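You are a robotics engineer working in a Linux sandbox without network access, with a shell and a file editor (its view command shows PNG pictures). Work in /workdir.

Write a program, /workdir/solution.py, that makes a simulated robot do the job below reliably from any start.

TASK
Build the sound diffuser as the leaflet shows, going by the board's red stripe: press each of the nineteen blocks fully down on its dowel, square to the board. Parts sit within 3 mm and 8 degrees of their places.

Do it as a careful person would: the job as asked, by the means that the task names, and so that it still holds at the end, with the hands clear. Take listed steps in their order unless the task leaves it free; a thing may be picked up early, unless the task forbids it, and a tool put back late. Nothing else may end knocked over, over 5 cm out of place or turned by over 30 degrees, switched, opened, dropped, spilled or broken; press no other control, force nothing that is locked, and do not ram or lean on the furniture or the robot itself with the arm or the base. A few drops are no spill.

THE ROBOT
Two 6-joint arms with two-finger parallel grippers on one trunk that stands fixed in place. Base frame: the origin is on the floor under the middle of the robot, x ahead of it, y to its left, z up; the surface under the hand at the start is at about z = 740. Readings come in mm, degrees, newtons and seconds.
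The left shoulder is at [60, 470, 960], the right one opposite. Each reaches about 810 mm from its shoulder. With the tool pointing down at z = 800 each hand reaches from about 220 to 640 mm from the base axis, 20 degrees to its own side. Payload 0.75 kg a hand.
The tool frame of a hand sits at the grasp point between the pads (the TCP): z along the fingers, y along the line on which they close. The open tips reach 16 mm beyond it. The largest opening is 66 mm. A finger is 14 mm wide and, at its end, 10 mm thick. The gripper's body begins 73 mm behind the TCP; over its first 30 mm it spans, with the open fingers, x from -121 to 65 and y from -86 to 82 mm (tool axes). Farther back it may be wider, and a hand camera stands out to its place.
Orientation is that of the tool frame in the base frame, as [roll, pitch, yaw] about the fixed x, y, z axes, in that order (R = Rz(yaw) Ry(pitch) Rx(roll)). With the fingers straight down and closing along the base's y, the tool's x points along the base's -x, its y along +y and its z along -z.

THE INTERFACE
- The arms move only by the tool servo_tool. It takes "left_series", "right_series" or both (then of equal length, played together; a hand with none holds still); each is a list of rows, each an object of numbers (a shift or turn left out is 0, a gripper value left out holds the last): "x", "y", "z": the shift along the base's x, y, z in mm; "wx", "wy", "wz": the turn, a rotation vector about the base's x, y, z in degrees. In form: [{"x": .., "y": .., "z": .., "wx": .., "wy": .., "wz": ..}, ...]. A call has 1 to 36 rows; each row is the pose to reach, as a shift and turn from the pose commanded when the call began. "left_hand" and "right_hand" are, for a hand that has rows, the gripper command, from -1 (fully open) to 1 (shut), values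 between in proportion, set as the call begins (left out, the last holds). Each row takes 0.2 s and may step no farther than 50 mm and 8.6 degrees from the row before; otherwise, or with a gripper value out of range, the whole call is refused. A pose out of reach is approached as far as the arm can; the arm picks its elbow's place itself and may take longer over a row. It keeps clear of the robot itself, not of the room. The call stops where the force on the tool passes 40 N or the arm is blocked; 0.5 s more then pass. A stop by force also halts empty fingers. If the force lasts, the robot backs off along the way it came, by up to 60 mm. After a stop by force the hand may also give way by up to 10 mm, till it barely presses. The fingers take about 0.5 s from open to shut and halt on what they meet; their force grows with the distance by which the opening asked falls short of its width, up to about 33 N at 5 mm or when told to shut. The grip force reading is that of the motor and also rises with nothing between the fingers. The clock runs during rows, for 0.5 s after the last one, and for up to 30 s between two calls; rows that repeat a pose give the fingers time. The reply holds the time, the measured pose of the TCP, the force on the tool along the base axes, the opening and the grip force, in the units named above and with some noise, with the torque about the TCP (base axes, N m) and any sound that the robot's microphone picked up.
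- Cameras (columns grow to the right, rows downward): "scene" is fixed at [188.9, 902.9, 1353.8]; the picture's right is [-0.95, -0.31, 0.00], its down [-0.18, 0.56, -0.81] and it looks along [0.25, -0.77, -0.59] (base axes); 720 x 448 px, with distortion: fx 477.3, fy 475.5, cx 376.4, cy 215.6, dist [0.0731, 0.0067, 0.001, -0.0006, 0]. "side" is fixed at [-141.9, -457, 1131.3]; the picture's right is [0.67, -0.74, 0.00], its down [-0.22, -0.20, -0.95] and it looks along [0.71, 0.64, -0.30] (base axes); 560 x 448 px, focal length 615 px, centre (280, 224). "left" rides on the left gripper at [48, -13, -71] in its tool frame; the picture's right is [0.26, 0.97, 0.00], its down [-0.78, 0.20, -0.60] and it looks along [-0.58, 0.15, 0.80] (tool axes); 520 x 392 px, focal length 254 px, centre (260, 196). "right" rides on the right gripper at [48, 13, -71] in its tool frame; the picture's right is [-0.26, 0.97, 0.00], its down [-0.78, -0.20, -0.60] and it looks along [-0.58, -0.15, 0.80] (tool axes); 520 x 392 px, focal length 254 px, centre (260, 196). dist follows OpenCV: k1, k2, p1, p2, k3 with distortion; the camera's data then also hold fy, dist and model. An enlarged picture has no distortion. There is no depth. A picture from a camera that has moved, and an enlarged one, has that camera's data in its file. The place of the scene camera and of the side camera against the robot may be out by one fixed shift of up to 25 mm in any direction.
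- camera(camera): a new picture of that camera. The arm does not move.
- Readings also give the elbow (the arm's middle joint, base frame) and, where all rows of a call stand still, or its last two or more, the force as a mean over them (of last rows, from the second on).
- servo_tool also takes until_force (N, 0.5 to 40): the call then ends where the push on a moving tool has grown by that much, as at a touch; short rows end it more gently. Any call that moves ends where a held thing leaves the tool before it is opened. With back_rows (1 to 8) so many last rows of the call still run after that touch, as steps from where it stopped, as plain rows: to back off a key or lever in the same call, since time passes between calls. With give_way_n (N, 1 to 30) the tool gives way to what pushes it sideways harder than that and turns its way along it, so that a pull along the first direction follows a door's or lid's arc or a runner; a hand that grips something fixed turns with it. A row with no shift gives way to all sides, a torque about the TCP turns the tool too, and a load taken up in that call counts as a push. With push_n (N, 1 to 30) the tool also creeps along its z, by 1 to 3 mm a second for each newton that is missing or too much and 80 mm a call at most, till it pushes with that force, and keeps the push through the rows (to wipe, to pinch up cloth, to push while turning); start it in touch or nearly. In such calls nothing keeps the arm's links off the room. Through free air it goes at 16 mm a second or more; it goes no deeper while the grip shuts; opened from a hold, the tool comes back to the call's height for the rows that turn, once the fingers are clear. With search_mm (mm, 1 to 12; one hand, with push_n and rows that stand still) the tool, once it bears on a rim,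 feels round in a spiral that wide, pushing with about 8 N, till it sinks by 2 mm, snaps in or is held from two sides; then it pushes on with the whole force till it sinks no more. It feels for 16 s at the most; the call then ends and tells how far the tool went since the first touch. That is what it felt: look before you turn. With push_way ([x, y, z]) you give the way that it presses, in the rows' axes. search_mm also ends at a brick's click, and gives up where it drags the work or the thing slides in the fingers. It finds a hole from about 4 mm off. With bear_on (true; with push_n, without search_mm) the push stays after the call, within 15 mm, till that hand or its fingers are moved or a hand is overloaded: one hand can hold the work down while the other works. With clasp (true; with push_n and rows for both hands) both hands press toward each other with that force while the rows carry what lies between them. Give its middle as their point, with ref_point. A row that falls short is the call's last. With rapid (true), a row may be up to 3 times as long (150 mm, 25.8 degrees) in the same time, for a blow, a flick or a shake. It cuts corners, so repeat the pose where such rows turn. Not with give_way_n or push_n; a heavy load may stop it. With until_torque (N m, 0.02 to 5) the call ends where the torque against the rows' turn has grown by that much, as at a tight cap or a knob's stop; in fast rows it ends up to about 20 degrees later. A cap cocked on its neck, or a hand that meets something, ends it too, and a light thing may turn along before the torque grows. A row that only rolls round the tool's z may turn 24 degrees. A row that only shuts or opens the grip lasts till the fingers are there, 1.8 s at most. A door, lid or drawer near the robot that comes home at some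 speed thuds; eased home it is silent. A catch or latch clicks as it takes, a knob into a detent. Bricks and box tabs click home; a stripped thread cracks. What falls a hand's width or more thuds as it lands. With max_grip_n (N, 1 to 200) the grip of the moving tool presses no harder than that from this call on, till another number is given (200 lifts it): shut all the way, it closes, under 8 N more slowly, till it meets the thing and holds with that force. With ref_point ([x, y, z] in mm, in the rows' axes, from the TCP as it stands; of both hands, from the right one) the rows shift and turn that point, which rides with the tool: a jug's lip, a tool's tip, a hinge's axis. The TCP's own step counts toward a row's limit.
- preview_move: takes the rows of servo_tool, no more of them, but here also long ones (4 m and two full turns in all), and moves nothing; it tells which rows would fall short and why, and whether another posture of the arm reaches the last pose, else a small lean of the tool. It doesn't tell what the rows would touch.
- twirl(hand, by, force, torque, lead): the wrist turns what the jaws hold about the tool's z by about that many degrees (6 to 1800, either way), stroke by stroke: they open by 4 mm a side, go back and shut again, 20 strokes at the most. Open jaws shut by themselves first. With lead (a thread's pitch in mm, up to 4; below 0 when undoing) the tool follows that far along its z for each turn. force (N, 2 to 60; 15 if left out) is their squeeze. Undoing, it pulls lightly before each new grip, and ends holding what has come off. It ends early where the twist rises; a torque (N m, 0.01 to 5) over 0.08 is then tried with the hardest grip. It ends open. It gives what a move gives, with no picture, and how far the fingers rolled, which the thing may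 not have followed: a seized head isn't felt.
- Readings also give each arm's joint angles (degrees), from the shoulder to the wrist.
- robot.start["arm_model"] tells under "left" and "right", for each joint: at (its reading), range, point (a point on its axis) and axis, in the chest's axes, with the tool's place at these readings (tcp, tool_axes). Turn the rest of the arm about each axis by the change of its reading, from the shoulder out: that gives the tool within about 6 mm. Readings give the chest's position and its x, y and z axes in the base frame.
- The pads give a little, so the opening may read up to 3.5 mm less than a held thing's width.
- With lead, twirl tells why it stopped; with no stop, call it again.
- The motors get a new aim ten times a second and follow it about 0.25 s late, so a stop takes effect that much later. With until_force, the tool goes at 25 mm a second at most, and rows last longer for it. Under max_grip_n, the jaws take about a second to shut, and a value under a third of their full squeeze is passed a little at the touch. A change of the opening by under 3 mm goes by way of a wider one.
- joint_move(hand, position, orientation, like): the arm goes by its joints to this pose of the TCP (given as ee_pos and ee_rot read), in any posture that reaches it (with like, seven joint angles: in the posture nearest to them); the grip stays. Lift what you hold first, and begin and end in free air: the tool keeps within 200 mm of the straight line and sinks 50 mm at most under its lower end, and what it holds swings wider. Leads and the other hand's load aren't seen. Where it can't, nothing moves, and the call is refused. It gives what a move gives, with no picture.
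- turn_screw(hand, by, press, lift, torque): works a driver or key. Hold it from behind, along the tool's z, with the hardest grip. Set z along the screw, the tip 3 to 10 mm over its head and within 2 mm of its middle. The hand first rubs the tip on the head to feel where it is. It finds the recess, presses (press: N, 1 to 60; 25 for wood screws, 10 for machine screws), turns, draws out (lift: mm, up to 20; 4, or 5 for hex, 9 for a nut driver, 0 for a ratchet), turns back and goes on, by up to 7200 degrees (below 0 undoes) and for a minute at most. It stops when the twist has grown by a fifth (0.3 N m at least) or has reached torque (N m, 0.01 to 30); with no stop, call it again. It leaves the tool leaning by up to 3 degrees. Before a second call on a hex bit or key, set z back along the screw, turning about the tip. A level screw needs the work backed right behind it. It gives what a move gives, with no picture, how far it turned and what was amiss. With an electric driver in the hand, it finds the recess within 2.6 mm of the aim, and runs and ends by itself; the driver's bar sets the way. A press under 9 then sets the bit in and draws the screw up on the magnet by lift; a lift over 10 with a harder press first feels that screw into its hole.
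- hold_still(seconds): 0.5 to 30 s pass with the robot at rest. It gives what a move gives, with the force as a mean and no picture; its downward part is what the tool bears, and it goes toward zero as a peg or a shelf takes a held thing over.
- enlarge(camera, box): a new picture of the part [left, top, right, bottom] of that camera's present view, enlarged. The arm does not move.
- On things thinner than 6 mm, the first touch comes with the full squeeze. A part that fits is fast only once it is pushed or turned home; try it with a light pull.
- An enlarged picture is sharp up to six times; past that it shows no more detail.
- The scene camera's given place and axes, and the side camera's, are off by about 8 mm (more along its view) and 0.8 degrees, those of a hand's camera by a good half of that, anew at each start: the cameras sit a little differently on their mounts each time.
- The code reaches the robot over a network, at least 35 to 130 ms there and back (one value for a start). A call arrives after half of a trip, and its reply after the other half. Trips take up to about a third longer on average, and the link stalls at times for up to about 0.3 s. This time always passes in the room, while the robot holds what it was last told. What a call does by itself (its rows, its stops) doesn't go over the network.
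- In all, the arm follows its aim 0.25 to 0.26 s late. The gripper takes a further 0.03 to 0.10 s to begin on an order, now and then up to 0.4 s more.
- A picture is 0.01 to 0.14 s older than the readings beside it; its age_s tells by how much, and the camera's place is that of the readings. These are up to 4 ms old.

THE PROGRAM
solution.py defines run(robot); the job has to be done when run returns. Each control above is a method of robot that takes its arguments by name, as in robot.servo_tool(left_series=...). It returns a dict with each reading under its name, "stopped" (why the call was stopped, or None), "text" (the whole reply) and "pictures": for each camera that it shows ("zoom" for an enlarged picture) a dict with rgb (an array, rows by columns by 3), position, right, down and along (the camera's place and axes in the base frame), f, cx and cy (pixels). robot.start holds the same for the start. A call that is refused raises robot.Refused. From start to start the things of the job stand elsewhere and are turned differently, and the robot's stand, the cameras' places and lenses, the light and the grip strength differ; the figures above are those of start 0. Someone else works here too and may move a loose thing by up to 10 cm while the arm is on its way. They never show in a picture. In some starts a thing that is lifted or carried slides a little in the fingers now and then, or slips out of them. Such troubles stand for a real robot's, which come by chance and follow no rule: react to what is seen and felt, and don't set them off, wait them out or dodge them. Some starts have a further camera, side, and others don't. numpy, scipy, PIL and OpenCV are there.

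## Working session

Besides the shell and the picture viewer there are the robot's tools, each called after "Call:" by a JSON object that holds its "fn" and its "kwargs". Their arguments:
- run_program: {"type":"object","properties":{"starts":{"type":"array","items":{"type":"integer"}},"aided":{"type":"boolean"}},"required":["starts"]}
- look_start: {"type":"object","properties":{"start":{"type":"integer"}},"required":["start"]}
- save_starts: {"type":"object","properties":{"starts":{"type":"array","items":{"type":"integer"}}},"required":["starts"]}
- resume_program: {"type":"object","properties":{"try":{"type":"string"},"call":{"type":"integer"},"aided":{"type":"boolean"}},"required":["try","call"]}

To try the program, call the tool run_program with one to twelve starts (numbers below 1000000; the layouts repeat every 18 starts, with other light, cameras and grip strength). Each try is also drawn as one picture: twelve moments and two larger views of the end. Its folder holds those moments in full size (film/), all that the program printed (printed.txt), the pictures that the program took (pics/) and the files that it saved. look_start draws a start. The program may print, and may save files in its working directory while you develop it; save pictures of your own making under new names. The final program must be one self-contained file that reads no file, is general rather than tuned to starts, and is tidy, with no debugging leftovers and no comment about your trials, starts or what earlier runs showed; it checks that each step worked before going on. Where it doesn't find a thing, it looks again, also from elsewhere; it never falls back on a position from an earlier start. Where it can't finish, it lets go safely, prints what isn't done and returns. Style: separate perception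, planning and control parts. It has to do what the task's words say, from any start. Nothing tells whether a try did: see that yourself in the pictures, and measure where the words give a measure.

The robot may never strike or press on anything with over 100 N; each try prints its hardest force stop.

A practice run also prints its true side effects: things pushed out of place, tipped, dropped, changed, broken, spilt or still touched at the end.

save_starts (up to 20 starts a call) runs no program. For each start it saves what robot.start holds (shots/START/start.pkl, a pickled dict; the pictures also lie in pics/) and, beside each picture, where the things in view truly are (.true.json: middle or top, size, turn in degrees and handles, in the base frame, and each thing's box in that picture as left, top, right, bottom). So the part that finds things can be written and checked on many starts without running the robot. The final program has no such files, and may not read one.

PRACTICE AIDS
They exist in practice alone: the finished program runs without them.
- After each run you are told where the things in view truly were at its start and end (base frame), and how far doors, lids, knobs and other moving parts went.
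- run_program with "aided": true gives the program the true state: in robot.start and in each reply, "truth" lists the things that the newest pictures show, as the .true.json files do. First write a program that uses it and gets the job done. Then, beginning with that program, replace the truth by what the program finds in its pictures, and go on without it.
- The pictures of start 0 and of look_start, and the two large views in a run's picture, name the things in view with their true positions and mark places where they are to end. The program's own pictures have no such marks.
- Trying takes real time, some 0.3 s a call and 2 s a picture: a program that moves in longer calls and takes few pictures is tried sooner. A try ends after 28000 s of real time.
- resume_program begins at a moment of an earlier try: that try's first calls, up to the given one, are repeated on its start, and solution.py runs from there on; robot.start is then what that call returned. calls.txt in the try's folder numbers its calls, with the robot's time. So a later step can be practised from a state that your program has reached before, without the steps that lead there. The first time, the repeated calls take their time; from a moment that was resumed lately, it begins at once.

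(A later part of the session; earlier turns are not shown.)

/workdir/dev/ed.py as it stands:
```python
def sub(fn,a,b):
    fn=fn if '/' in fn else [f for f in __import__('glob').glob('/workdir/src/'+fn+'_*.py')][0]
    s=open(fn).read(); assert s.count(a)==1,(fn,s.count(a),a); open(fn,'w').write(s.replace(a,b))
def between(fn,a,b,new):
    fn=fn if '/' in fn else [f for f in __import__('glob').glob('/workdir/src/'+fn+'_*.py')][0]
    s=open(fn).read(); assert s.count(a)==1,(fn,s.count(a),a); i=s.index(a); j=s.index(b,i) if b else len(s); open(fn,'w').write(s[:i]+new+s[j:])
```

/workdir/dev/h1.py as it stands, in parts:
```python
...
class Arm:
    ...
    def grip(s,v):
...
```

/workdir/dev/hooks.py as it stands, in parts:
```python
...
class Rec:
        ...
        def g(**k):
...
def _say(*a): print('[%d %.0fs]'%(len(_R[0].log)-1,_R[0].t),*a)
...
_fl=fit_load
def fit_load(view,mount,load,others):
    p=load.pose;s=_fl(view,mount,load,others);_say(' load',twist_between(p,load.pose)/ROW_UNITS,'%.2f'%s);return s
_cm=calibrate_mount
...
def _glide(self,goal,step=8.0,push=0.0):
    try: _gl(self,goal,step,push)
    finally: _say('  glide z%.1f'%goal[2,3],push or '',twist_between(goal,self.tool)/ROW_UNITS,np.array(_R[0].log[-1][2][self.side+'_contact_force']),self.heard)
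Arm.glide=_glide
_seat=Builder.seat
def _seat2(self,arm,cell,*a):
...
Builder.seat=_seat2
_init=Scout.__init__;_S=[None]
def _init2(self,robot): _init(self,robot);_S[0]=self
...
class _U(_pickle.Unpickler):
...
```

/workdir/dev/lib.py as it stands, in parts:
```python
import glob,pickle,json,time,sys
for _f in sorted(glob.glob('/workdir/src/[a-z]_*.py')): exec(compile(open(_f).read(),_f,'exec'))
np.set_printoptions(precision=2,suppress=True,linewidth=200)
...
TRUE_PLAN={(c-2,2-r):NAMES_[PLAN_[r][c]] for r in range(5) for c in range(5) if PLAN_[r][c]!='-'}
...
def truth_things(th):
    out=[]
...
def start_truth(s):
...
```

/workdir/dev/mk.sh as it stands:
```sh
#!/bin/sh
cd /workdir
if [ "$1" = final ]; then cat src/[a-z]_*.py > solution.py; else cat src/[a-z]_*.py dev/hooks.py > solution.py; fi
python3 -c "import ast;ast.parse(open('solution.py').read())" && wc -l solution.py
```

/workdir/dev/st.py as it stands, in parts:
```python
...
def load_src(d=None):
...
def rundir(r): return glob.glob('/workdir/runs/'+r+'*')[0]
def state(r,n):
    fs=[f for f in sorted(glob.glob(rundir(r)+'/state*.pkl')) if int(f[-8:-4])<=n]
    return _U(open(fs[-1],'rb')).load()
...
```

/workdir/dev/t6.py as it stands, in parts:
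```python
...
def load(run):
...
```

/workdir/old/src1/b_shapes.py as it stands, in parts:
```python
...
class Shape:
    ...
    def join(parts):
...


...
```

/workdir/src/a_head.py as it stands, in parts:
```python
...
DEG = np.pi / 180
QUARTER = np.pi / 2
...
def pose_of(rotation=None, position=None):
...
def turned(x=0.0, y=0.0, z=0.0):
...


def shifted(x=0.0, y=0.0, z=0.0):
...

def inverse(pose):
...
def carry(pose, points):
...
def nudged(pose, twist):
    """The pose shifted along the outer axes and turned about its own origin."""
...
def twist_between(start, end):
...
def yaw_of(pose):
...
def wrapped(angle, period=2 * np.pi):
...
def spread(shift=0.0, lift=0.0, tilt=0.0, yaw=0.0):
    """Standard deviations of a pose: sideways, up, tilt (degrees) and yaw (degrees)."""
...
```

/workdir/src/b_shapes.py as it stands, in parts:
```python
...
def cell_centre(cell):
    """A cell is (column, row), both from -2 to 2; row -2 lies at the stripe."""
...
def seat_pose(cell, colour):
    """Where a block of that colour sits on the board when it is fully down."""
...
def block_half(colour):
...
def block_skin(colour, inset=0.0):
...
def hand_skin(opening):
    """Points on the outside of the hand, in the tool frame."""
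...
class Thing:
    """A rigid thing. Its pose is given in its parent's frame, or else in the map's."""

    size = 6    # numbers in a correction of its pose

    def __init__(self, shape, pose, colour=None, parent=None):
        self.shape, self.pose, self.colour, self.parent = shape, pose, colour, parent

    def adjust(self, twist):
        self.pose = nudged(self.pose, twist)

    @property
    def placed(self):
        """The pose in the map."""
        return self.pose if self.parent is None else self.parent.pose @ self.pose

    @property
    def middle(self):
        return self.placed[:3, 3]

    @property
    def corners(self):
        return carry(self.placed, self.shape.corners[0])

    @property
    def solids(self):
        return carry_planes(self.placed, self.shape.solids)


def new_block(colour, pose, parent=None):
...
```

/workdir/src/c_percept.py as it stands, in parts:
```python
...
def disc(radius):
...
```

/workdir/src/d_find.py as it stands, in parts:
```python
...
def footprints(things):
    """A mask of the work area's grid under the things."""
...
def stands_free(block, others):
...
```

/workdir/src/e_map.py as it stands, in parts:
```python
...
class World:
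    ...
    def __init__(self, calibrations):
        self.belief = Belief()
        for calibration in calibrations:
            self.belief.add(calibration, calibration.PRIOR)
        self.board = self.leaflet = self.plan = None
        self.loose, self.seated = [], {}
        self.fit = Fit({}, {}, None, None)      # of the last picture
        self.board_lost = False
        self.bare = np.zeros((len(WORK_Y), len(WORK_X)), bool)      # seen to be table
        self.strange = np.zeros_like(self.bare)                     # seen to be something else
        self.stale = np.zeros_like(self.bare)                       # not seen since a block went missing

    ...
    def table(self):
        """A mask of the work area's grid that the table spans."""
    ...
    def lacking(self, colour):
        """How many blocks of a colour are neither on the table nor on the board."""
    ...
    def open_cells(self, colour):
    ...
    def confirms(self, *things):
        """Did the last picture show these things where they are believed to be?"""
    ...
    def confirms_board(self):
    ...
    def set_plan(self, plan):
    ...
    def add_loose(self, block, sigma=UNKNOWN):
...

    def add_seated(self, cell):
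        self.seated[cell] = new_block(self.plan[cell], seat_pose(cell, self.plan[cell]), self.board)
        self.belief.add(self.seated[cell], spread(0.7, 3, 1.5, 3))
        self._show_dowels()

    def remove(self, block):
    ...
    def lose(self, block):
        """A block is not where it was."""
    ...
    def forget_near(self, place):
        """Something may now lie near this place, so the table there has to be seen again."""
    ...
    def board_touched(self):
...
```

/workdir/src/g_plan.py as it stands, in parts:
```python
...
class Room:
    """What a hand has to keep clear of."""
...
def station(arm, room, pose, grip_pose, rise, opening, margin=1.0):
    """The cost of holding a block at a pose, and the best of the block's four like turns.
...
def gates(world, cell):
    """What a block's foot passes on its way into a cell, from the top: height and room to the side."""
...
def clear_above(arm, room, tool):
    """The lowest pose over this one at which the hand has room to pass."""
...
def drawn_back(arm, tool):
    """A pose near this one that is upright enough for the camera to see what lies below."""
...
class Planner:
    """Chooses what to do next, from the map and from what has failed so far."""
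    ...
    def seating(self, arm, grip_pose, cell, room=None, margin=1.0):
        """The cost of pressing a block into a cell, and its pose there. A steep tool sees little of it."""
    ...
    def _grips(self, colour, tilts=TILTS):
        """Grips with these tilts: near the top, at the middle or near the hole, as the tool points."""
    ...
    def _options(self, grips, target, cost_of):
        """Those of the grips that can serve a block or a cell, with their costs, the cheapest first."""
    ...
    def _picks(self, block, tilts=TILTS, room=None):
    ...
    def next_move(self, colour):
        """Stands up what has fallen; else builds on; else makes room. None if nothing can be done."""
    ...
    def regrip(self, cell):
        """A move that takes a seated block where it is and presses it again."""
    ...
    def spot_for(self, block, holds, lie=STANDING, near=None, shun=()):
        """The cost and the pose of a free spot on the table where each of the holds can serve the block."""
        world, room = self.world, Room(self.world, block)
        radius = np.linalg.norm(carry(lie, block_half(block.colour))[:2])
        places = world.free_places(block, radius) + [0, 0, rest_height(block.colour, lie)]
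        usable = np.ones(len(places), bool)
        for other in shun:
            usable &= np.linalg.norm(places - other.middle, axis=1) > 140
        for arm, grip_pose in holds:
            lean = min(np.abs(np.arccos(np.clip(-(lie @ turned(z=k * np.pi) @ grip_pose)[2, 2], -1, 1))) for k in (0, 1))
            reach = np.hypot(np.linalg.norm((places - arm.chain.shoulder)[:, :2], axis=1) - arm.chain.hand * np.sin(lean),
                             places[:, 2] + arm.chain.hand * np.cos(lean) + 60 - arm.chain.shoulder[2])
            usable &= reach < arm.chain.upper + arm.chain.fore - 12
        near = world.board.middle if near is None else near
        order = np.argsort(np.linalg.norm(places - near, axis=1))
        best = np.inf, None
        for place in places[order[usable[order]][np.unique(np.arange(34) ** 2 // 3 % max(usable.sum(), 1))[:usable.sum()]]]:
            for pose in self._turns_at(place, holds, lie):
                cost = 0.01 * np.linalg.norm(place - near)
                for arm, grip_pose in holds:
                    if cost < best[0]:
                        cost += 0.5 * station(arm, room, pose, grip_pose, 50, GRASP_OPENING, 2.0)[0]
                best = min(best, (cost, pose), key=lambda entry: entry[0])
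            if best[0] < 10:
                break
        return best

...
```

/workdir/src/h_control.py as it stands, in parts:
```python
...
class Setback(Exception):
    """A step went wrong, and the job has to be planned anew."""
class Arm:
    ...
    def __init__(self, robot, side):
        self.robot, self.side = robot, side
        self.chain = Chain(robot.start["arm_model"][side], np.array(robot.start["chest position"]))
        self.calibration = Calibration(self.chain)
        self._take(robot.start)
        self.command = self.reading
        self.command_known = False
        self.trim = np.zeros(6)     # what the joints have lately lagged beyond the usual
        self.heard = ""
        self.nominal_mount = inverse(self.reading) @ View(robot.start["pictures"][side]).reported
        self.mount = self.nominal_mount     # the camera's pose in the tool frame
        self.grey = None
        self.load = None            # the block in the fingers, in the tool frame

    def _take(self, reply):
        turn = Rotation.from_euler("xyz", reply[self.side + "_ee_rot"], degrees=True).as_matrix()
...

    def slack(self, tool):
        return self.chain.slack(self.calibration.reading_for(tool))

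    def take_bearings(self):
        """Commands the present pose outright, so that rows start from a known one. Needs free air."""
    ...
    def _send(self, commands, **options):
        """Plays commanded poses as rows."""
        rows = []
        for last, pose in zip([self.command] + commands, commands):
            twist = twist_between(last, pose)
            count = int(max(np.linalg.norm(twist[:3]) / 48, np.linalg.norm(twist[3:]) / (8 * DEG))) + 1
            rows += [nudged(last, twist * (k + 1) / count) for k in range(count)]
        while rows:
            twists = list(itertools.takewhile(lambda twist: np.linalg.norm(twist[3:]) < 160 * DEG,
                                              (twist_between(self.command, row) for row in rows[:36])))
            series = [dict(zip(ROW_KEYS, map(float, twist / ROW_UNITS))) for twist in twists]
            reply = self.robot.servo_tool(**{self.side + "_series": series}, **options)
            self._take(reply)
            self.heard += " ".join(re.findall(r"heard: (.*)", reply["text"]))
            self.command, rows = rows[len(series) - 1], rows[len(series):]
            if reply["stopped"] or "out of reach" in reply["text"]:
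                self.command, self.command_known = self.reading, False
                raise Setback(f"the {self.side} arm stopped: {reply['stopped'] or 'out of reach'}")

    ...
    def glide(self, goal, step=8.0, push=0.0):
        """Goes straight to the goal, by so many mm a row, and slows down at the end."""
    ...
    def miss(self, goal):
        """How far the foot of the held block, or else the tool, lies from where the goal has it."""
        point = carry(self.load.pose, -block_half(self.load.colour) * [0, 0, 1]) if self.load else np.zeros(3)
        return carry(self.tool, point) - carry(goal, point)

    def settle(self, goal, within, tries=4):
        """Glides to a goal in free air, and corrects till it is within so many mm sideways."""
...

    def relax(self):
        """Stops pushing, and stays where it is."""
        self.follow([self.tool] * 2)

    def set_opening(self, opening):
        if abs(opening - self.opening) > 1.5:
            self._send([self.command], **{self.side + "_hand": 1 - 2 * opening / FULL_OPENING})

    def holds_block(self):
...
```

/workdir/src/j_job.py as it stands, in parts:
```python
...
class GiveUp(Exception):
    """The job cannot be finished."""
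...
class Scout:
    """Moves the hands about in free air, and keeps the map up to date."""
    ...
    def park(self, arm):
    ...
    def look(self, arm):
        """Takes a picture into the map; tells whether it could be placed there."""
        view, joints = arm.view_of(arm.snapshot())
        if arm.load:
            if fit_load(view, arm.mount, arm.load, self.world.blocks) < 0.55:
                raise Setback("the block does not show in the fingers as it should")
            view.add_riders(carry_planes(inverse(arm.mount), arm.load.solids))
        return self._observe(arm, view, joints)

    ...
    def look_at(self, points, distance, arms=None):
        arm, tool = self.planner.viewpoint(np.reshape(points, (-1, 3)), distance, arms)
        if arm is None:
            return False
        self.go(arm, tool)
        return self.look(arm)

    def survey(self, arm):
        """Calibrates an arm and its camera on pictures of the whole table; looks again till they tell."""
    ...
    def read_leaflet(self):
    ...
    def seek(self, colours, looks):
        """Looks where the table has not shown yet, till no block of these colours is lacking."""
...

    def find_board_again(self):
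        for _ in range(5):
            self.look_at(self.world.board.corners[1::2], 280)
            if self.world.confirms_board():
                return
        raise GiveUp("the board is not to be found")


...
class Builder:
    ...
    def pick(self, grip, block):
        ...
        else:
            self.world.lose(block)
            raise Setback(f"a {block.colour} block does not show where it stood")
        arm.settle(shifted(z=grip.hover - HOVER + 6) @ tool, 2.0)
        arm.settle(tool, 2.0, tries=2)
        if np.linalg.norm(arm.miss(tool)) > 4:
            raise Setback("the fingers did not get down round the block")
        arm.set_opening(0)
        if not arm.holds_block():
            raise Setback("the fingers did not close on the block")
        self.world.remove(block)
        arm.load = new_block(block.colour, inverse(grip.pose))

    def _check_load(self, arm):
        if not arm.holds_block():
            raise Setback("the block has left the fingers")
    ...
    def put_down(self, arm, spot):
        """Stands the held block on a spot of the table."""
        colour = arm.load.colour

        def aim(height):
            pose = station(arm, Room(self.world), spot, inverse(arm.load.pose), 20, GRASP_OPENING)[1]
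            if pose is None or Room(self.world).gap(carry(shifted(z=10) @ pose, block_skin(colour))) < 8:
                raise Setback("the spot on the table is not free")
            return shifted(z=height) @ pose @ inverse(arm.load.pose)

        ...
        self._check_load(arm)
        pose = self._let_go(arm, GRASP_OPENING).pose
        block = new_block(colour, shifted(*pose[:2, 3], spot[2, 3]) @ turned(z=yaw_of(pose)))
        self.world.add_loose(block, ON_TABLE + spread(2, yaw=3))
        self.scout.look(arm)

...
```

```bash
cd /workdir; cat > /tmp/e.py <<'E'
exec(open('dev/ed.py').read())
between('g','''        for arm, grip_pose in holds:
            lean = min''','''            for pose in self._turns_at''','''        for arm, grip_pose in holds:
            drop = max(-(lie @ turned(z=half) @ grip_pose)[2, 2] for half in (0, np.pi))
            wrist = arm.chain.hand * np.array([np.sqrt(max(1 - drop ** 2, 0)), drop])
            away = places - arm.chain.shoulder
            reach = np.hypot(np.hypot(away[:, 0], away[:, 1]) - wrist[0], away[:, 2] + wrist[1] + 60)
            usable &= reach < arm.chain.upper + arm.chain.fore - 12
        near = world.board.middle if near is None else near
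        places = places[usable][np.argsort(np.linalg.norm(places[usable] - near, axis=1))]
        ranks = np.cumsum(np.arange(30))
        best = np.inf, None
        for place in places[ranks[ranks < len(places)]]:
''')
sub('h','''        self.heard = ""
''','''        self.sounds = []
''')
sub('h','''        self.load = None            # the block in the fingers, in the tool frame
''','''        self.load = None            # the block in the fingers, in the tool frame
        self.load_seen = False      # whether the last picture showed how it lies
''')
sub('h','''self.heard += " ".join(re.findall(r"heard: (.*)", reply["text"]))''','''self.sounds += re.findall(r"\\b(snap|pop)\\b", " ".join(re.findall(r"heard: (.*)", reply["text"])))''')
sub('h','''    def slack(self, tool):''','''    @property
    def slide_room(self):
        """How far the load can slide down before it leaves the fingers."""
        top = carry(self.tool, self.load.corners)[:, 2].max()
        return max(top - carry(self.tool, [0, 0, TIP_Z])[2], 0)

    @property
    def latched(self):
        """Was the last sound that of a block snapping home?"""
        return self.sounds[-1:] == ["snap"]

    def slack(self, tool):''')
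sub('h','''        point = carry(self.load.pose, -block_half(self.load.colour) * [0, 0, 1]) if self.load else np.zeros(3)
''','''        point = np.zeros(3)
        if self.load:
            point = self.load.corners[np.argsort(carry(goal, self.load.corners)[:, 2])[:4]].mean(0)
''')
between('h','    def relax(self):','    def set_opening','')
sub('j','''            if fit_load(view, arm.mount, arm.load, self.world.blocks) < 0.55:
                raise Setback("the block does not show in the fingers as it should")
''','''            if not arm.holds_block():
                raise Setback("the block has left the fingers")
            share, pose = fit_load(view, arm.mount, arm.load, self.world.blocks)
            arm.load_seen = share > 0.7
            if arm.load_seen:
                arm.load.pose = pose
''')
sub('j','''        self.go(arm, tool)
        return self.look(arm)
''','''        self.go(arm, clear_above(arm, Room(self.world), tool))
        return self.look(arm)
''')
between('j','    def find_board_again',None,'''    def look_at_board(self, arms=None):
        """Looks at the board, from one side after another, till it shows where it lies."""
        for _ in range(6):
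            self.look_at(self.world.board.corners[1::2] + [0, 0, 40], 250, arms)
            if self.world.confirms_board():
                return
        raise GiveUp("the board is not to be found")


# ======================================================================================
# The job: handling the blocks
# ======================================================================================

PUSHES = (5.0, 10.0, 15.0, 20.0)    # N
ON_DOWEL, FULLY_DOWN, SQUARE = 2.5, 2.5, 5 * DEG


def seat_error(board, pose, cell, colour):
    """How far a block lies beside its seat, above it, and turned from it."""
    local = inverse(board.pose @ seat_pose(cell, colour)) @ pose
    return np.linalg.norm(local[:2, 3]), local[2, 3], abs(wrapped(yaw_of(local), QUARTER))


def sits_well(board, pose, cell, colour):
    return np.less(seat_error(board, pose, cell, colour), (ON_DOWEL, FULLY_DOWN, SQUARE)).all()


class Handler:
    """Takes single blocks, and presses them onto the board or sets them on the table."""

    def __init__(self, scout):
        self.scout, self.world, self.planner = scout, scout.world, scout.planner

    def pick(self, grip, block):
        """Comes over a block, makes sure by sight that it is there, and grips it."""
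        arm, world = grip.arm, self.world

        def grasp():
            turn = self.planner.grasp(grip, block, margin=0)[1] if block in world.blocks else None
            if turn is None:
                raise Setback(f"a {block.colour} block is not free to take where it was")
            return turn, turn @ grip.pose, shifted(z=grip.hover(block)) @ turn @ grip.pose

        arm.set_opening(GRASP_OPENING)
        for attempt in range(4):
            self.scout.go(arm, shifted(z=12 * (attempt % 2)) @ grasp()[2])
            self.scout.look(arm)
            turn, tool, hover = grasp()
            twist = twist_between(arm.tool, hover)
            if world.confirms(block) and np.linalg.norm(twist[:2]) < 8 and np.linalg.norm(twist[3:]) < 8 * DEG:
                break
        else:
            world.lose(block)
            raise Setback(f"a {block.colour} block does not show where it was")
        arm.settle(shifted(z=6 - HOVER) @ hover, 1.8)
        arm.settle(tool, 2.5, tries=2)
        if np.linalg.norm(arm.miss(tool) * [1, 1, 0.7]) > 4:
            raise Setback("the fingers did not get down round the block")
        arm.set_opening(0)
        if not arm.holds_block():
            raise Setback("the fingers did not close on the block")
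        world.remove(block)
        place = carry(inverse(arm.tool), turn[:3, 3]) * [1, 0, 1]
        arm.load, arm.load_seen = new_block(block.colour, pose_of(grip.pose[:3, :3].T, place)), False

    def _aim(self, arm, cell):
        """A function that gives the tool's pose with the held block's foot so high over its seat."""
        turn = self.planner.seating(arm, inverse(arm.load.pose), cell, margin=0)[1]
        if turn is None:
            raise Setback("the hand has no room at the dowel")
        board = self.world.board
        seat = inverse(board.pose) @ turn
        return lambda height, aside=(0, 0): board.pose @ shifted(*aside, height) @ seat @ inverse(arm.load.pose)

    def seat(self, arm, cell):
        """Lowers the held block past its neighbours onto its dowel, presses it down and lets go."""
        levels = gates(self.world, cell)
        for _ in range(3):
            aim = self._line_up(arm, cell, *levels[0])
            if all(self._pass(arm, aim, *level) for level in levels) and self._press(arm, aim, cell):
                return self._leave_seated(arm, cell)
            self.world.board_touched()
            arm.glide(shifted(z=-arm.miss(aim(levels[0][0] + 12))[2]) @ arm.tool)
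        raise Setback(f"a {arm.load.colour} block would not go down on its dowel")

    def reseat(self, arm, cell):
        """Squares and presses a block that has been gripped on its dowel."""
        self._press(arm, self._aim(arm, cell), cell)
        self._leave_seated(arm, cell)

    def _line_up(self, arm, cell, height, aside):
        """Brings the held block just over its cell, till pictures confirm the board and the block."""
        world, scout = self.world, self.scout
        scout.go(arm, clear_above(arm, Room(world), drawn_back(arm, self._aim(arm, cell)(height))))
        scout.look(arm)
        if not (world.confirms_board() and arm.load_seen):
            scout.look_at_board([arm])
        if not arm.load_seen:
            raise Setback("the block does not show in the fingers")
        aim = self._aim(arm, cell)
        for attempt in range(5):
            miss = arm.miss(aim(height + 5, aside))
            if attempt and np.linalg.norm(miss[:2]) < 2 and miss[2] > -3:
                return aim
            if not attempt or np.linalg.norm(miss[:2]) > 6 or miss[2] < -3:
                scout.go(arm, aim(height + 11, aside))
            arm.settle(aim(height + 5, aside), 1.2)
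            scout.look(arm)
            if world.board_lost:
                break
        raise Setback("the block could not be lined up with its dowel")

    @staticmethod
    def _pass(arm, aim, height, aside):
        """Lowers the held block's foot past a neighbour's top, or the dowel's; tells whether it got by."""
        for nudge in ((0, 0), (0, 0), (0, 1.5), (0, -1.5), (1.5, 0), (-1.5, 0)):
            arm.settle(aim(height + 4, aside + nudge), 0.9)
            arm.glide(aim(height - 6, aside + nudge), 4)
            if arm.miss(aim(height))[2] < -3:
                return True
        return False

    def _press(self, arm, aim, cell):
        """Presses harder and harder till the block snaps home, or is seen to be fully down.

        The lightest push stays on, since a block that is lifted by a hair comes unlatched.
        """
        arm.sounds = []
        for push in PUSHES:
            arm.glide(aim(-1), 3, push)
            if arm.latched:
                break
        if push > PUSHES[0]:
            arm.glide(aim(-1), 3, PUSHES[0])
        if arm.latched:
            return True
        self.scout.look(arm)
        return sits_well(self.world.board, arm.tool @ arm.load.pose, cell, arm.load.colour)

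    def _leave_seated(self, arm, cell):
        self.world.board_touched()
        self._let_go(arm, RELEASE_OPENING)
        self.world.add_seated(cell, arm.latched)
        self.scout.look(arm)

    @staticmethod
    def _let_go(arm, opening):
        """Opens the fingers and lifts them clear of the block; gives the block's pose."""
        block = new_block(arm.load.colour, arm.tool @ arm.load.pose)
        arm.set_opening(opening)
        arm.load = None
        tips = carry(arm.tool, hand_skin(opening))[:, 2].min()
        arm.glide(shifted(z=block.corners[:, 2].max() + HOVER - tips) @ arm.tool)
        return block.pose

    def put_down(self, arm, spot):
        """Sets the held block on a spot of the table. If it does not show in the fingers, feels for the table."""
        world, colour = self.world, arm.load.colour

        def aim():
            room = Room(world)
            turn = station(arm, room, spot, inverse(arm.load.pose), 20, GRASP_OPENING, 0)[1]
            if turn is None or room.gap(carry(shifted(z=10) @ turn, block_skin(colour))) < 6:
                raise Setback("the spot on the table is not free")
            return turn @ inverse(arm.load.pose)

        self.scout.go(arm, clear_above(arm, Room(world), aim()))
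        self.scout.look(arm)
        tool = aim()
        highest = 0 if arm.load_seen else arm.slide_room
        arm.settle(shifted(z=highest + 7) @ tool, 2.5)
        for height in np.arange(highest, -7, -6):
            arm.glide(shifted(z=height) @ tool, 3, 2.0)
            if arm.miss(shifted(z=height) @ tool)[2] > (-1 if arm.load_seen else 3):
                break
        if not arm.holds_block():
            raise Setback("the block has left the fingers")
        pose = self._let_go(arm, GRASP_OPENING)
        twist = twist_between(tool @ inverse(tool) @ spot, pose)
        world.add_loose(new_block(colour, nudged(spot, twist * [1, 1, 0, 0, 0, 0])), ON_TABLE + spread(2, yaw=3))
        self.scout.look(arm)

    def free_hands(self):
        """Sets down what a hand still holds, and leaves the hands open."""
        for arm in self.scout.arms:
            if arm.load and not arm.holds_block():
                self.world.forget_near(arm.tool[:3, 3])
                arm.load = None
            if arm.load:
                hold = [(arm, inverse(arm.load.pose))]
                spots = (self.planner.spot_for(arm.load, hold, lie, arm.tool[:3, 3])[1] for lie, _, _ in RIGHTING)
                spot = next((spot for spot in spots if spot is not None), None)
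                if spot is None:
                    raise GiveUp("there is no spot to set a block down")
                self.put_down(arm, spot)
            elif arm.opening < RELEASE_OPENING - 2:
                arm.set_opening(RELEASE_OPENING)


# ======================================================================================
# The job: the whole of it
# ======================================================================================

class Builder:
    """Builds the diffuser colour by colour, in the leaflet's order."""

    MOST_SETBACKS, MOST_STEPS, MOST_MENDS = 40, 150, 2

    def __init__(self, robot):
        self.scout = Scout(robot)
        self.world, self.planner = self.scout.world, self.scout.planner
        self.handler = Handler(self.scout)
        self.setbacks = 0
        self.mends = Counter()
        self.inspected = None       # the seated blocks at the last inspection

    def build(self):
        for arm in self.scout.arms:
            arm.take_bearings()
        for arm in self.scout.arms:
            self.scout.survey(arm)
        self.scout.read_leaflet()
        self._attempt(lambda: self.scout.seek(HEIGHTS, 10))
        for _ in range(self.MOST_STEPS):
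            if self._attempt(self._advance):
                return
        raise GiveUp("the job takes too many steps")

    def _attempt(self, step):
        """Does a step; after a setback it frees the hands, so that the job can be planned anew."""
        try:
            return step()
        except Setback as setback:
            print("Trying again:", setback)
            self.setbacks += 1
            if self.setbacks > self.MOST_SETBACKS:
                raise GiveUp("too many steps went wrong") from setback
            return self._attempt(self.handler.free_hands)

    def faulty_cells(self):
        world = self.world
        return [cell for cell, block in world.seated.items()
                if cell in world.unlatched or not sits_well(world.board, block.placed, cell, block.colour)]

    def _advance(self):
        """Does the next thing that is needed; tells whether the job is finished."""
        world = self.world
        if world.board_lost:
            self.scout.look_at_board()
        for cell in self.faulty_cells():
            move = self.mends[cell] < self.MOST_MENDS and self.planner.regrip(cell)
            if move:
                self.mends[cell] += 1
                return self._make(move, self.handler.reseat)
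        colour = next((colour for colour in HEIGHTS if world.open_cells(colour)), None)
        between_colours = colour is None or len(world.open_cells(colour)) == COUNTS[colour]
        if between_colours and world.seated and self.inspected != set(world.seated.values()):
            self.inspected = set(world.seated.values())
            for _ in range(2):
                self.scout.look_at_board()
            return False
        if colour is None:
            return True
        self.scout.seek(HEIGHTS if world.stale.any() else [colour], 6)
        move = self.planner.next_move(colour)
        if move is None:
            raise GiveUp(f"no {colour} block can be brought to its dowel")
        return self._make(move, self.handler.seat)

    def _make(self, move, seat):
        """Makes a move; if it fails, the planner shuns that way from then on."""
        blame = move.block
        try:
            self.handler.pick(move.grip, move.block)
            if move.cell is None:
                self.handler.put_down(move.grip.arm, move.spot)
            else:
                blame = move.cell
                seat(move.grip.arm, move.cell)
        except Setback:
            self.planner.failures[blame, move.grip.arm, move.grip.tilt] += 1
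            raise
        return False

    def leave(self):
        """Takes the hands away."""
        self.handler.free_hands()
        for arm in self.scout.arms:
            self.scout.park(arm)


def run(robot):
    builder = Builder(robot)
    try:
        builder.build()
    except GiveUp as reason:
        print("Not done:", reason)
    builder.leave()
''')
sub('j','twist_between(tool @ inverse(tool) @ spot, pose)','twist_between(spot, pose)')
sub('j','''        pose = self._let_go(arm, GRASP_OPENING)
        twist = twist_between(spot, pose)
        world.add_loose(new_block(colour, nudged(spot, twist * [1, 1, 0, 0, 0, 0])), ON_TABLE + spread(2, yaw=3))
''','''        place = self._let_go(arm, GRASP_OPENING)[:2, 3]
        world.add_loose(new_block(colour, pose_of(spot[:3, :3], [*place, spot[2, 3]])), ON_TABLE + spread(2, yaw=3))
''')
sub('e','''        self.loose, self.seated = [], {}
''','''        self.loose, self.seated = [], {}
        self.unlatched = set()                  # cells whose blocks have not been heard to stay home
''')
sub('e','''    def add_seated(self, cell):
''','''    def add_seated(self, cell, latched):
        self.unlatched = self.unlatched - {cell} if latched else self.unlatched | {cell}
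''')
# hooks
h='dev/hooks.py'
sub(h,"p=load.pose;s=_fl(view,mount,load,others);_say(' load',twist_between(p,load.pose)/ROW_UNITS,'%.2f'%s);return s","s,p=_fl(view,mount,load,others);_say(' load',twist_between(load.pose,p)/ROW_UNITS,'%.2f'%s);return s,p")
sub(h,"self.heard)","''.join(self.sounds))")
between(h,'_seat=Builder.seat','_init=Scout','''_seat=Handler._leave_seated
def _seat2(self,arm,cell):
    _seat(self,arm,cell);W=self.world
    if cell in W.seated: _say('SEATED',cell,np.array(seat_error(W.board,W.seated[cell].placed,cell,W.plan[cell]))/[1,1,DEG],arm.sounds)
Handler._leave_seated=_seat2
_rs=Handler.reseat
def _rs2(self,arm,cell): _say('MEND',cell);_rs(self,arm,cell)
Handler.reseat=_rs2
''')
E
python3 /tmp/e.py && dev/mk.sh; cat dev/t13.py
```

```text
2322 solution.py
# dry run of the planner on the true layouts
exec(open('dev/lib.py').read())
class Fake:
    def __init__(s,r): s.start=r
for s in map(int,sys.argv[1:]):
    sc=Scout(Fake(pickle.load(open(f'shots/{s}/start.pkl','rb'))));W=sc.world;P=sc.planner
    th=truth_things(start_truth(s));W.board=th[0];W.belief.add(W.board,spread());W.set_plan(TRUE_PLAN)
    for t in th[1:]: W.add_loose(t)
    for k in range(W.lacking('black')): W.add_loose(new_block('black',shifted(480+70*(k%2),W.board.middle[1]+(-1)**(k//2)*160,790)))
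    W.loose=[b for b in W.loose if stands_free(b,[o for o in W.loose if o is not b and o.colour!='black'])]
    W.bare[:,(WORK_X>min(t.middle[0] for t in th[1:])-35)&(WORK_X<600)]=True
    out=[];t0=time.time();tm=0
    for c in HEIGHTS:
        while W.open_cells(c) and any(b.colour==c for b in W.loose):
            t=time.time();m=P.next_move(c);tm=max(tm,time.time()-t)
            if m is None:
                out.append('FAIL'+c);f=lambda d:[(g.arm.side[0],g.tilt,g.depth,int(x)) for g,x in d.items()]
                for b in W.loose:
                    if b.colour==c: print(c,b.middle,f(P._options(c,b,lambda g,r:P.grasp(g,b))))
                for cell in W.open_cells(c): print(cell,carry(W.board.pose,[*cell_centre(cell),0]),f(P._options(c,cell,lambda g,r:P.seating(g.arm,g.pose,cell))))
                break
            W.remove(m.block)
            if m.cell: W.add_seated(m.cell)
            else: W.add_loose(new_block(c,m.spot))
            out.append('%s%s%d%s(%d)'%(c[:2],m.grip.arm.side[0].upper(),m.grip.tilt,'' if m.cell else '>',m.cost))
            if len(out)>40: break
    print(s,'%.0fs max %.1f'%(time.time()-t0,tm),' '.join(out))
```

```bash
cd /workdir; cat > dev/t13.py <<'E'
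# dry run of the planner on the true layouts (number) or on a run's first map (name)
exec(open('/workdir/dev/st.py').read());load_src();exec(open('dev/lib.py').read().replace("for _f in sorted","for _f in 0*sorted"))
Planner.next_move=_nm
class Fake:
    def __init__(s,r): s.start=r
for s in sys.argv[1:]:
    if s.isdigit():
        sc=Scout(Fake(pickle.load(open(f'shots/{s}/start.pkl','rb'))));W=sc.world;P=sc.planner
        th=truth_things(start_truth(s));W.board=th[0];W.belief.add(W.board,spread());W.set_plan(TRUE_PLAN)
        for t in th[1:]: W.add_loose(t)
        for k in range(W.lacking('black')): W.add_loose(new_block('black',shifted(480+70*(k%2),W.board.middle[1]+(-1)**(k//2)*160,790)))
        W.loose=[b for b in W.loose if stands_free(b,[o for o in W.loose if o is not b and o.colour!='black'])]
        W.bare[:,(WORK_X>min(t.middle[0] for t in th[1:])-35)&(WORK_X<600)]=True
    else:
        sc=_U(open([f for f in sorted(glob.glob(rundir(s)+'/state*.pkl'))][1 if s>'013' else 0],'rb')).load();W=sc.world;P=sc.planner;W.unlatched=set()
    out=[];t0=time.time();tm=0
    for c in HEIGHTS:
        while W.open_cells(c) and any(b.colour==c for b in W.loose):
            t=time.time();m=P.next_move(c);tm=max(tm,time.time()-t)
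            if m is None:
                out.append('FAIL'+c);f=lambda d:[(g.arm.side[0],g.tilt,g.depth,int(x)) for g,x in d.items()]
                for b in W.loose:
                    if b.colour==c: print(c,b.middle,yaw_of(b.pose)/DEG,f(P._picks(b)))
                for cell in W.open_cells(c): print(cell,carry(W.board.pose,[*cell_centre(cell),0]),f(P._options(P._grips(c),cell,lambda g:P.seating(g.arm,g.pose,cell)))[:3])
                break
            W.remove(m.block);W.bare|=cv2.dilate(footprints([m.block]),disc(4))>0
            if m.cell: W.add_seated(m.cell,True)
            else: W.add_loose(new_block(m.block.colour,m.spot))
            if m.cost>25 or not m.cell: out.append('%s%s%d%s(%d)'%(m.block.colour[:3]+'!'*(m.block.colour!=c),m.grip.arm.side[0].upper(),m.grip.tilt,'' if m.cell else '>',m.cost))
            if len(out)>40: break
    print(s,'%.0fs max %.1f'%(time.time()-t0,tm),' '.join(out))
E
(python3 dev/t13.py 010_start4 010_start8 0 1 2 3 5 6 7 9 > /tmp/o1 2>&1 &  python3 dev/t13.py 010_start11 010_start16 10 12 13 14 15 17 > /tmp/o2 2>&1; wait); cat /tmp/o1 /tmp/o2 | cut -c1-330
```

```text
010_start4 147s max 4.2 whiL32(77) whiL0>(11) yel!L0>(4) yel!L0>(5) yel!R0>(1) yel!R0>(0) yel!R0>(0) yel!R0>(0) yel!R0>(0) yel!R0>(0) yel!R0>(0) yel!R0>(0) yel!R0>(0) yel!R0>(0) yel!R0>(0) yel!R0>(0) yel!R0>(0) yel!R0>(0) yel!R0>(0) yel!R0>(0) yel!R0>(0) yel!R0>(0) yel!R0>(0) yel!R0>(0) yel!R0>(0) yel!R0>(0) yel!R0>(0) yel!R0>(0
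010_start8 53s max 1.5 whiL54(211) yel!L-12>(3) bla!L-12>(3) bla!L0>(1) bla!L0>(0) bla!L0>(0) bla!L0>(0) bla!L0>(0) bla!L0>(0) bla!L0>(0) bla!L0>(0) bla!L0>(0) bla!L0>(0) bla!L0>(0) bla!L0>(0) bla!L0>(0) bla!L0>(0) bla!L0>(0) bla!L0>(0) bla!L0>(0) bla!L0>(0) bla!L0>(0) bla!L0>(0) bla!L0>(0) bla!L0>(0) bla!L0>(0) bla!L0>(0) bla!L
white [ 383.  -144.   752.5] -81.0 [('r', 0, 11, 4), ('r', -12, 11, 8), ('r', 12, 11, 9), ('r', 22, 11, 14), ('r', 32, 11, 18), ('r', 40, 11, 20), ('r', 54, 11, 21), ('r', 47, 11, 21)]
white [395.    1.  752.5] -37.0 [('r', 12, 11, 7), ('l', 12, 11, 8), ('r', 22, 11, 10), ('l', 22, 11, 11), ('l', -12, 11, 13), ('l', 32, 11, 15), ('l', 0, 11, 18), ('r', 32, 11, 19), ('l', 40, 11, 26)]
(-1, 2) [519.78 259.97 740.  ] []
(2, 0) [442.23 155.89 740.  ] []
0 20s max 1.1 blu!R0>(5) yel!R22>(3) bla!L12>(5) FAILwhite yelR0>(34) yelR0>(28) bluR12>(34) bluR12>(37)
1 62s max 1.7 bla!L0>(1) bla!L0>(0) bla!L0>(0) bla!L0>(0) bla!L0>(0) bla!L0>(0) bla!L0>(0) bla!L0>(0) bla!L0>(0) bla!L0>(0) bla!L0>(0) bla!L0>(0) bla!L0>(0) bla!L0>(0) bla!L0>(0) bla!L0>(0) bla!L0>(0) bla!L0>(0) bla!L0>(0) bla!L0>(0) bla!L0>(0) bla!L0>(0) bla!L0>(0) bla!L0>(0) bla!L0>(0) bla!L0>(0) bla!L0>(0) bla!L0>(0) bla!L0>(
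white [286.  -58.  752.5] -72.0 [('r', 0, 11, 5), ('l', 12, 11, 7), ('r', -12, 11, 9), ('r', 12, 11, 10), ('l', 22, 11, 10), ('l', 0, 11, 14), ('r', 22, 11, 14), ('r', 32, 11, 18), ('l', -12, 11, 20), ('l', 32, 11, 20), ('r', 40, 11, 20), ('r', 47, 11, 21), ('r', 54, 11, 22)]
white [276.  320.  752.5] 14.0 [('l', 0, 11, 5), ('l', -12, 11, 8), ('l', 12, 11, 13), ('l', 22, 11, 16), ('l', 32, 11, 18), ('l', 40, 11, 21), ('l', 47, 11, 26)]
white [ 370.  -219.   752.5] 117.0 [('r', 0, 11, 4), ('r', -12, 11, 7), ('r', 12, 11, 8), ('r', 22, 11, 15), ('r', 32, 11, 18), ('r', 54, 11, 18), ('r', 40, 11, 19), ('r', 47, 11, 19)]
white [285.   30.  752.5] -110.0 [('r', 0, 11, 3), ('l', 0, 11, 5), ('r', 12, 11, 7), ('l', -12, 11, 9), ('l', 12, 11, 9), ('r', 22, 11, 10), ('r', -12, 11, 10), ('l', 22, 11, 14), ('l', 32, 11, 18), ('r', 32, 11, 18), ('l', 40, 11, 20), ('l', 47, 11, 21), ('l', 54, 11, 23), ('r', 40, 11, 31)]
(-1, 2) [482. 206. 740.] []
(0, 1) [446. 170. 740.] []
(2, 0) [410.  98. 740.] []
(1, -2) [338. 134. 740.] []
2 24s max 1.7 yel!R0>(3) yel!L0>(2) blu!R0>(1) FAILwhite yelL22(38) yelR0>(35) bluR0>(31) blaL22(25) blaL40>(74)
3 33s max 1.4 whiL32(81) whiR0>(38) blu!R0>(2) yel!R0>(3) blu!R0>(0) blu!R0>(0) blu!R0>(0) blu!R0>(0) blu!R0>(0) blu!R0>(0) blu!R0>(0) blu!R0>(0) blu!R0>(0) blu!R0>(0) blu!R0>(0) blu!R0>(0) blu!R0>(0) blu!R0>(0) blu!R0>(0) blu!R0>(0) blu!R0>(0) blu!R0>(0) blu!R0>(0) blu!R0>(0) blu!R0>(0) blu!R0>(0) blu!R0>(0) blu!R0>(0) blu!R0>(
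5 46s max 1.3 whiL22(43) yel!L0>(1) bla!L0>(1) bla!L0>(0) bla!L0>(0) bla!L0>(0) bla!L0>(0) bla!L0>(0) bla!L0>(0) bla!L0>(0) bla!L0>(0) bla!L0>(0) bla!L0>(0) bla!L0>(0) bla!L0>(0) bla!L0>(0) bla!L0>(0) bla!L0>(0) bla!L0>(0) bla!L0>(0) bla!L0>(0) bla!L0>(0) bla!L0>(0) bla!L0>(0) bla!L0>(0) bla!L0>(0) bla!L0>(0) bla!L0>(0) bla!L0>(
6 52s max 1.5 blu!R0>(1) yel!R12>(4) yel!L0>(1) yel!R12>(0) yel!R0>(0) yel!R0>(0) yel!R0>(0) yel!R0>(0) yel!R0>(0) yel!R0>(0) yel!R0>(0) yel!R0>(0) yel!R0>(0) yel!R0>(0) yel!R0>(0) yel!R0>(0) yel!R0>(0) yel!R0>(0) yel!R0>(0) yel!R0>(0) yel!R0>(0) yel!R0>(0) yel!R0>(0) yel!R0>(0) yel!R0>(0) yel!R0>(0) yel!R0>(0) yel!R0>(0) yel!R0
7 40s max 1.3 whiL32(76) yel!L-12>(6) bla!L0>(2) bla!L-12>(2) bla!L0>(0) bla!L0>(0) bla!L0>(0) bla!L0>(0) bla!L0>(0) bla!L0>(0) bla!L0>(0) bla!L0>(0) bla!L0>(0) bla!L0>(0) bla!L0>(0) bla!L0>(0) bla!L0>(0) bla!L0>(0) bla!L0>(0) bla!L0>(0) bla!L0>(0) bla!L0>(0) bla!L0>(0) bla!L0>(0) bla!L0>(0) bla!L0>(0) bla!L0>(0) bla!L0>(0) bla!
white [361.  -50.  752.5] 178.0 [('r', 0, 11, 4), ('r', -12, 11, 8), ('r', 12, 11, 9), ('l', 12, 11, 10), ('l', 22, 11, 12), ('r', 22, 11, 13), ('l', -12, 11, 14), ('l', 32, 11, 16), ('r', 32, 11, 18), ('l', 40, 11, 18), ('r', 40, 11, 19), ('r', 54, 11, 20), ('l', 47, 11, 20), ('r', 47, 11, 20), ('l', 54, 11, 23)]
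(-1, 2) [521.36 366.32 740.  ] []
9 15s max 1.3 whiL54(208) FAILwhite yelR12>(41) bla!L0>(1)
010_start11 39s max 1.5 whiL12(32) yel!R0>(1) yel!R0>(0) yel!R0>(0) yel!R0>(0) yel!R0>(0) yel!R0>(0) yel!R0>(0) yel!R0>(0) yel!R0>(0) yel!R0>(0) yel!R0>(0) yel!R0>(0) yel!R0>(0) yel!R0>(0) yel!R0>(0) yel!R0>(0) yel!R0>(0) yel!R0>(0) yel!R0>(0) yel!R0>(0) yel!R0>(0) yel!R0>(0) yel!R0>(0) yel!R0>(0) yel!R0>(0) yel!R0>(0) yel!R0>(0
010_start16 56s max 1.5 whiL-12(32) blu!L0>(2) bla!L0>(1) bla!L12>(0) bla!L12>(0) bla!L12>(0) bla!L12>(0) bla!L12>(0) bla!L12>(0) bla!L12>(0) bla!L12>(0) bla!L12>(0) bla!L12>(0) bla!L12>(0) bla!L12>(0) bla!L12>(0) bla!L12>(0) bla!L12>(0) bla!L12>(0) bla!L12>(0) bla!L12>(0) bla!L12>(0) bla!L12>(0) bla!L12>(0) bla!L12>(0) bla!L12>
10 53s max 1.7 yel!L-12>(1) yel!L0>(0) yel!L0>(0) yel!L0>(0) yel!L0>(0) yel!L0>(0) yel!L0>(0) yel!L0>(0) yel!L0>(0) yel!L0>(0) yel!L0>(0) yel!L0>(0) yel!L0>(0) yel!L0>(0) yel!L0>(0) yel!L0>(0) yel!L0>(0) yel!L0>(0) yel!L0>(0) yel!L0>(0) yel!L0>(0) yel!L0>(0) yel!L0>(0) yel!L0>(0) yel!L0>(0) yel!L0>(0) yel!L0>(0) yel!L0>(0) yel!L
12 59s max 1.6 blu!R0>(6) blu!R0>(2) yel!L0>(1) yel!L0>(0) yel!L0>(0) yel!L0>(0) yel!L0>(0) yel!L0>(0) yel!L0>(0) yel!L0>(0) yel!L0>(0) yel!L0>(0) yel!L0>(0) yel!L0>(0) yel!L0>(0) yel!L0>(0) yel!L0>(0) yel!L0>(0) yel!L0>(0) yel!L0>(0) yel!L0>(0) yel!L0>(0) yel!L0>(0) yel!L0>(0) yel!L0>(0) yel!L0>(0) yel!L0>(0) yel!L0>(0) yel!L0>
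13 64s max 1.7 whiR0>(8) yel!L0>(4) yel!L0>(1) bla!L0>(0) yel!L0>(0) yel!L0>(0) yel!L0>(0) yel!L0>(0) yel!L0>(0) yel!L0>(0) yel!L0>(0) yel!L0>(0) yel!L0>(0) yel!L0>(0) yel!L0>(0) yel!L0>(0) yel!L0>(0) yel!L0>(0) yel!L0>(0) yel!L0>(0) yel!L0>(0) yel!L0>(0) yel!L0>(0) yel!L0>(0) yel!L0>(0) yel!L0>(0) yel!L0>(0) yel!L0>(0) yel!L0>(
14 56s max 1.6 yel!L0>(5) bla!L0>(1) blu!L0>(0) blu!L0>(0) blu!L0>(0) blu!L0>(0) blu!L0>(0) blu!L0>(0) blu!L0>(0) blu!L0>(0) blu!L0>(0) blu!L0>(0) blu!L0>(0) blu!L0>(0) blu!L0>(0) blu!L0>(0) blu!L0>(0) blu!L0>(0) blu!L0>(0) blu!L0>(0) blu!L0>(0) blu!L0>(0) blu!L0>(0) blu!L0>(0) blu!L0>(0) blu!L0>(0) blu!L0>(0) blu!L0>(0) blu!L0>
15 51s max 1.5 whiL0(38) blu!R0>(3) whiR0>(9) yel!R0>(3) yel!R0>(2) blu!R0>(3) yel!R0>(0) yel!R0>(0) yel!R0>(0) yel!R0>(0) yel!R0>(0) yel!R0>(0) yel!R0>(0) yel!R0>(0) yel!R0>(0) yel!R0>(0) yel!R0>(0) yel!R0>(0) yel!R0>(0) yel!R0>(0) yel!R0>(0) yel!R0>(0) yel!R0>(0) yel!R0>(0) yel!R0>(0) yel!R0>(0) yel!R0>(0) yel!R0>(0) yel!R0>(0
17 56s max 1.6 bla!L0>(1) bla!L-12>(0) bla!L0>(0) bla!L0>(0) bla!L0>(0) bla!L0>(0) bla!L0>(0) bla!L0>(0) bla!L0>(0) bla!L0>(0) bla!L0>(0) bla!L0>(0) bla!L0>(0) bla!L0>(0) bla!L0>(0) bla!L0>(0) bla!L0>(0) bla!L0>(0) bla!L0>(0) bla!L0>(0) bla!L0>(0) bla!L0>(0) bla!L0>(0) bla!L0>(0) bla!L0>(0) bla!L0>(0) bla!L0>(0) bla!L0>(0) bla!L
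```

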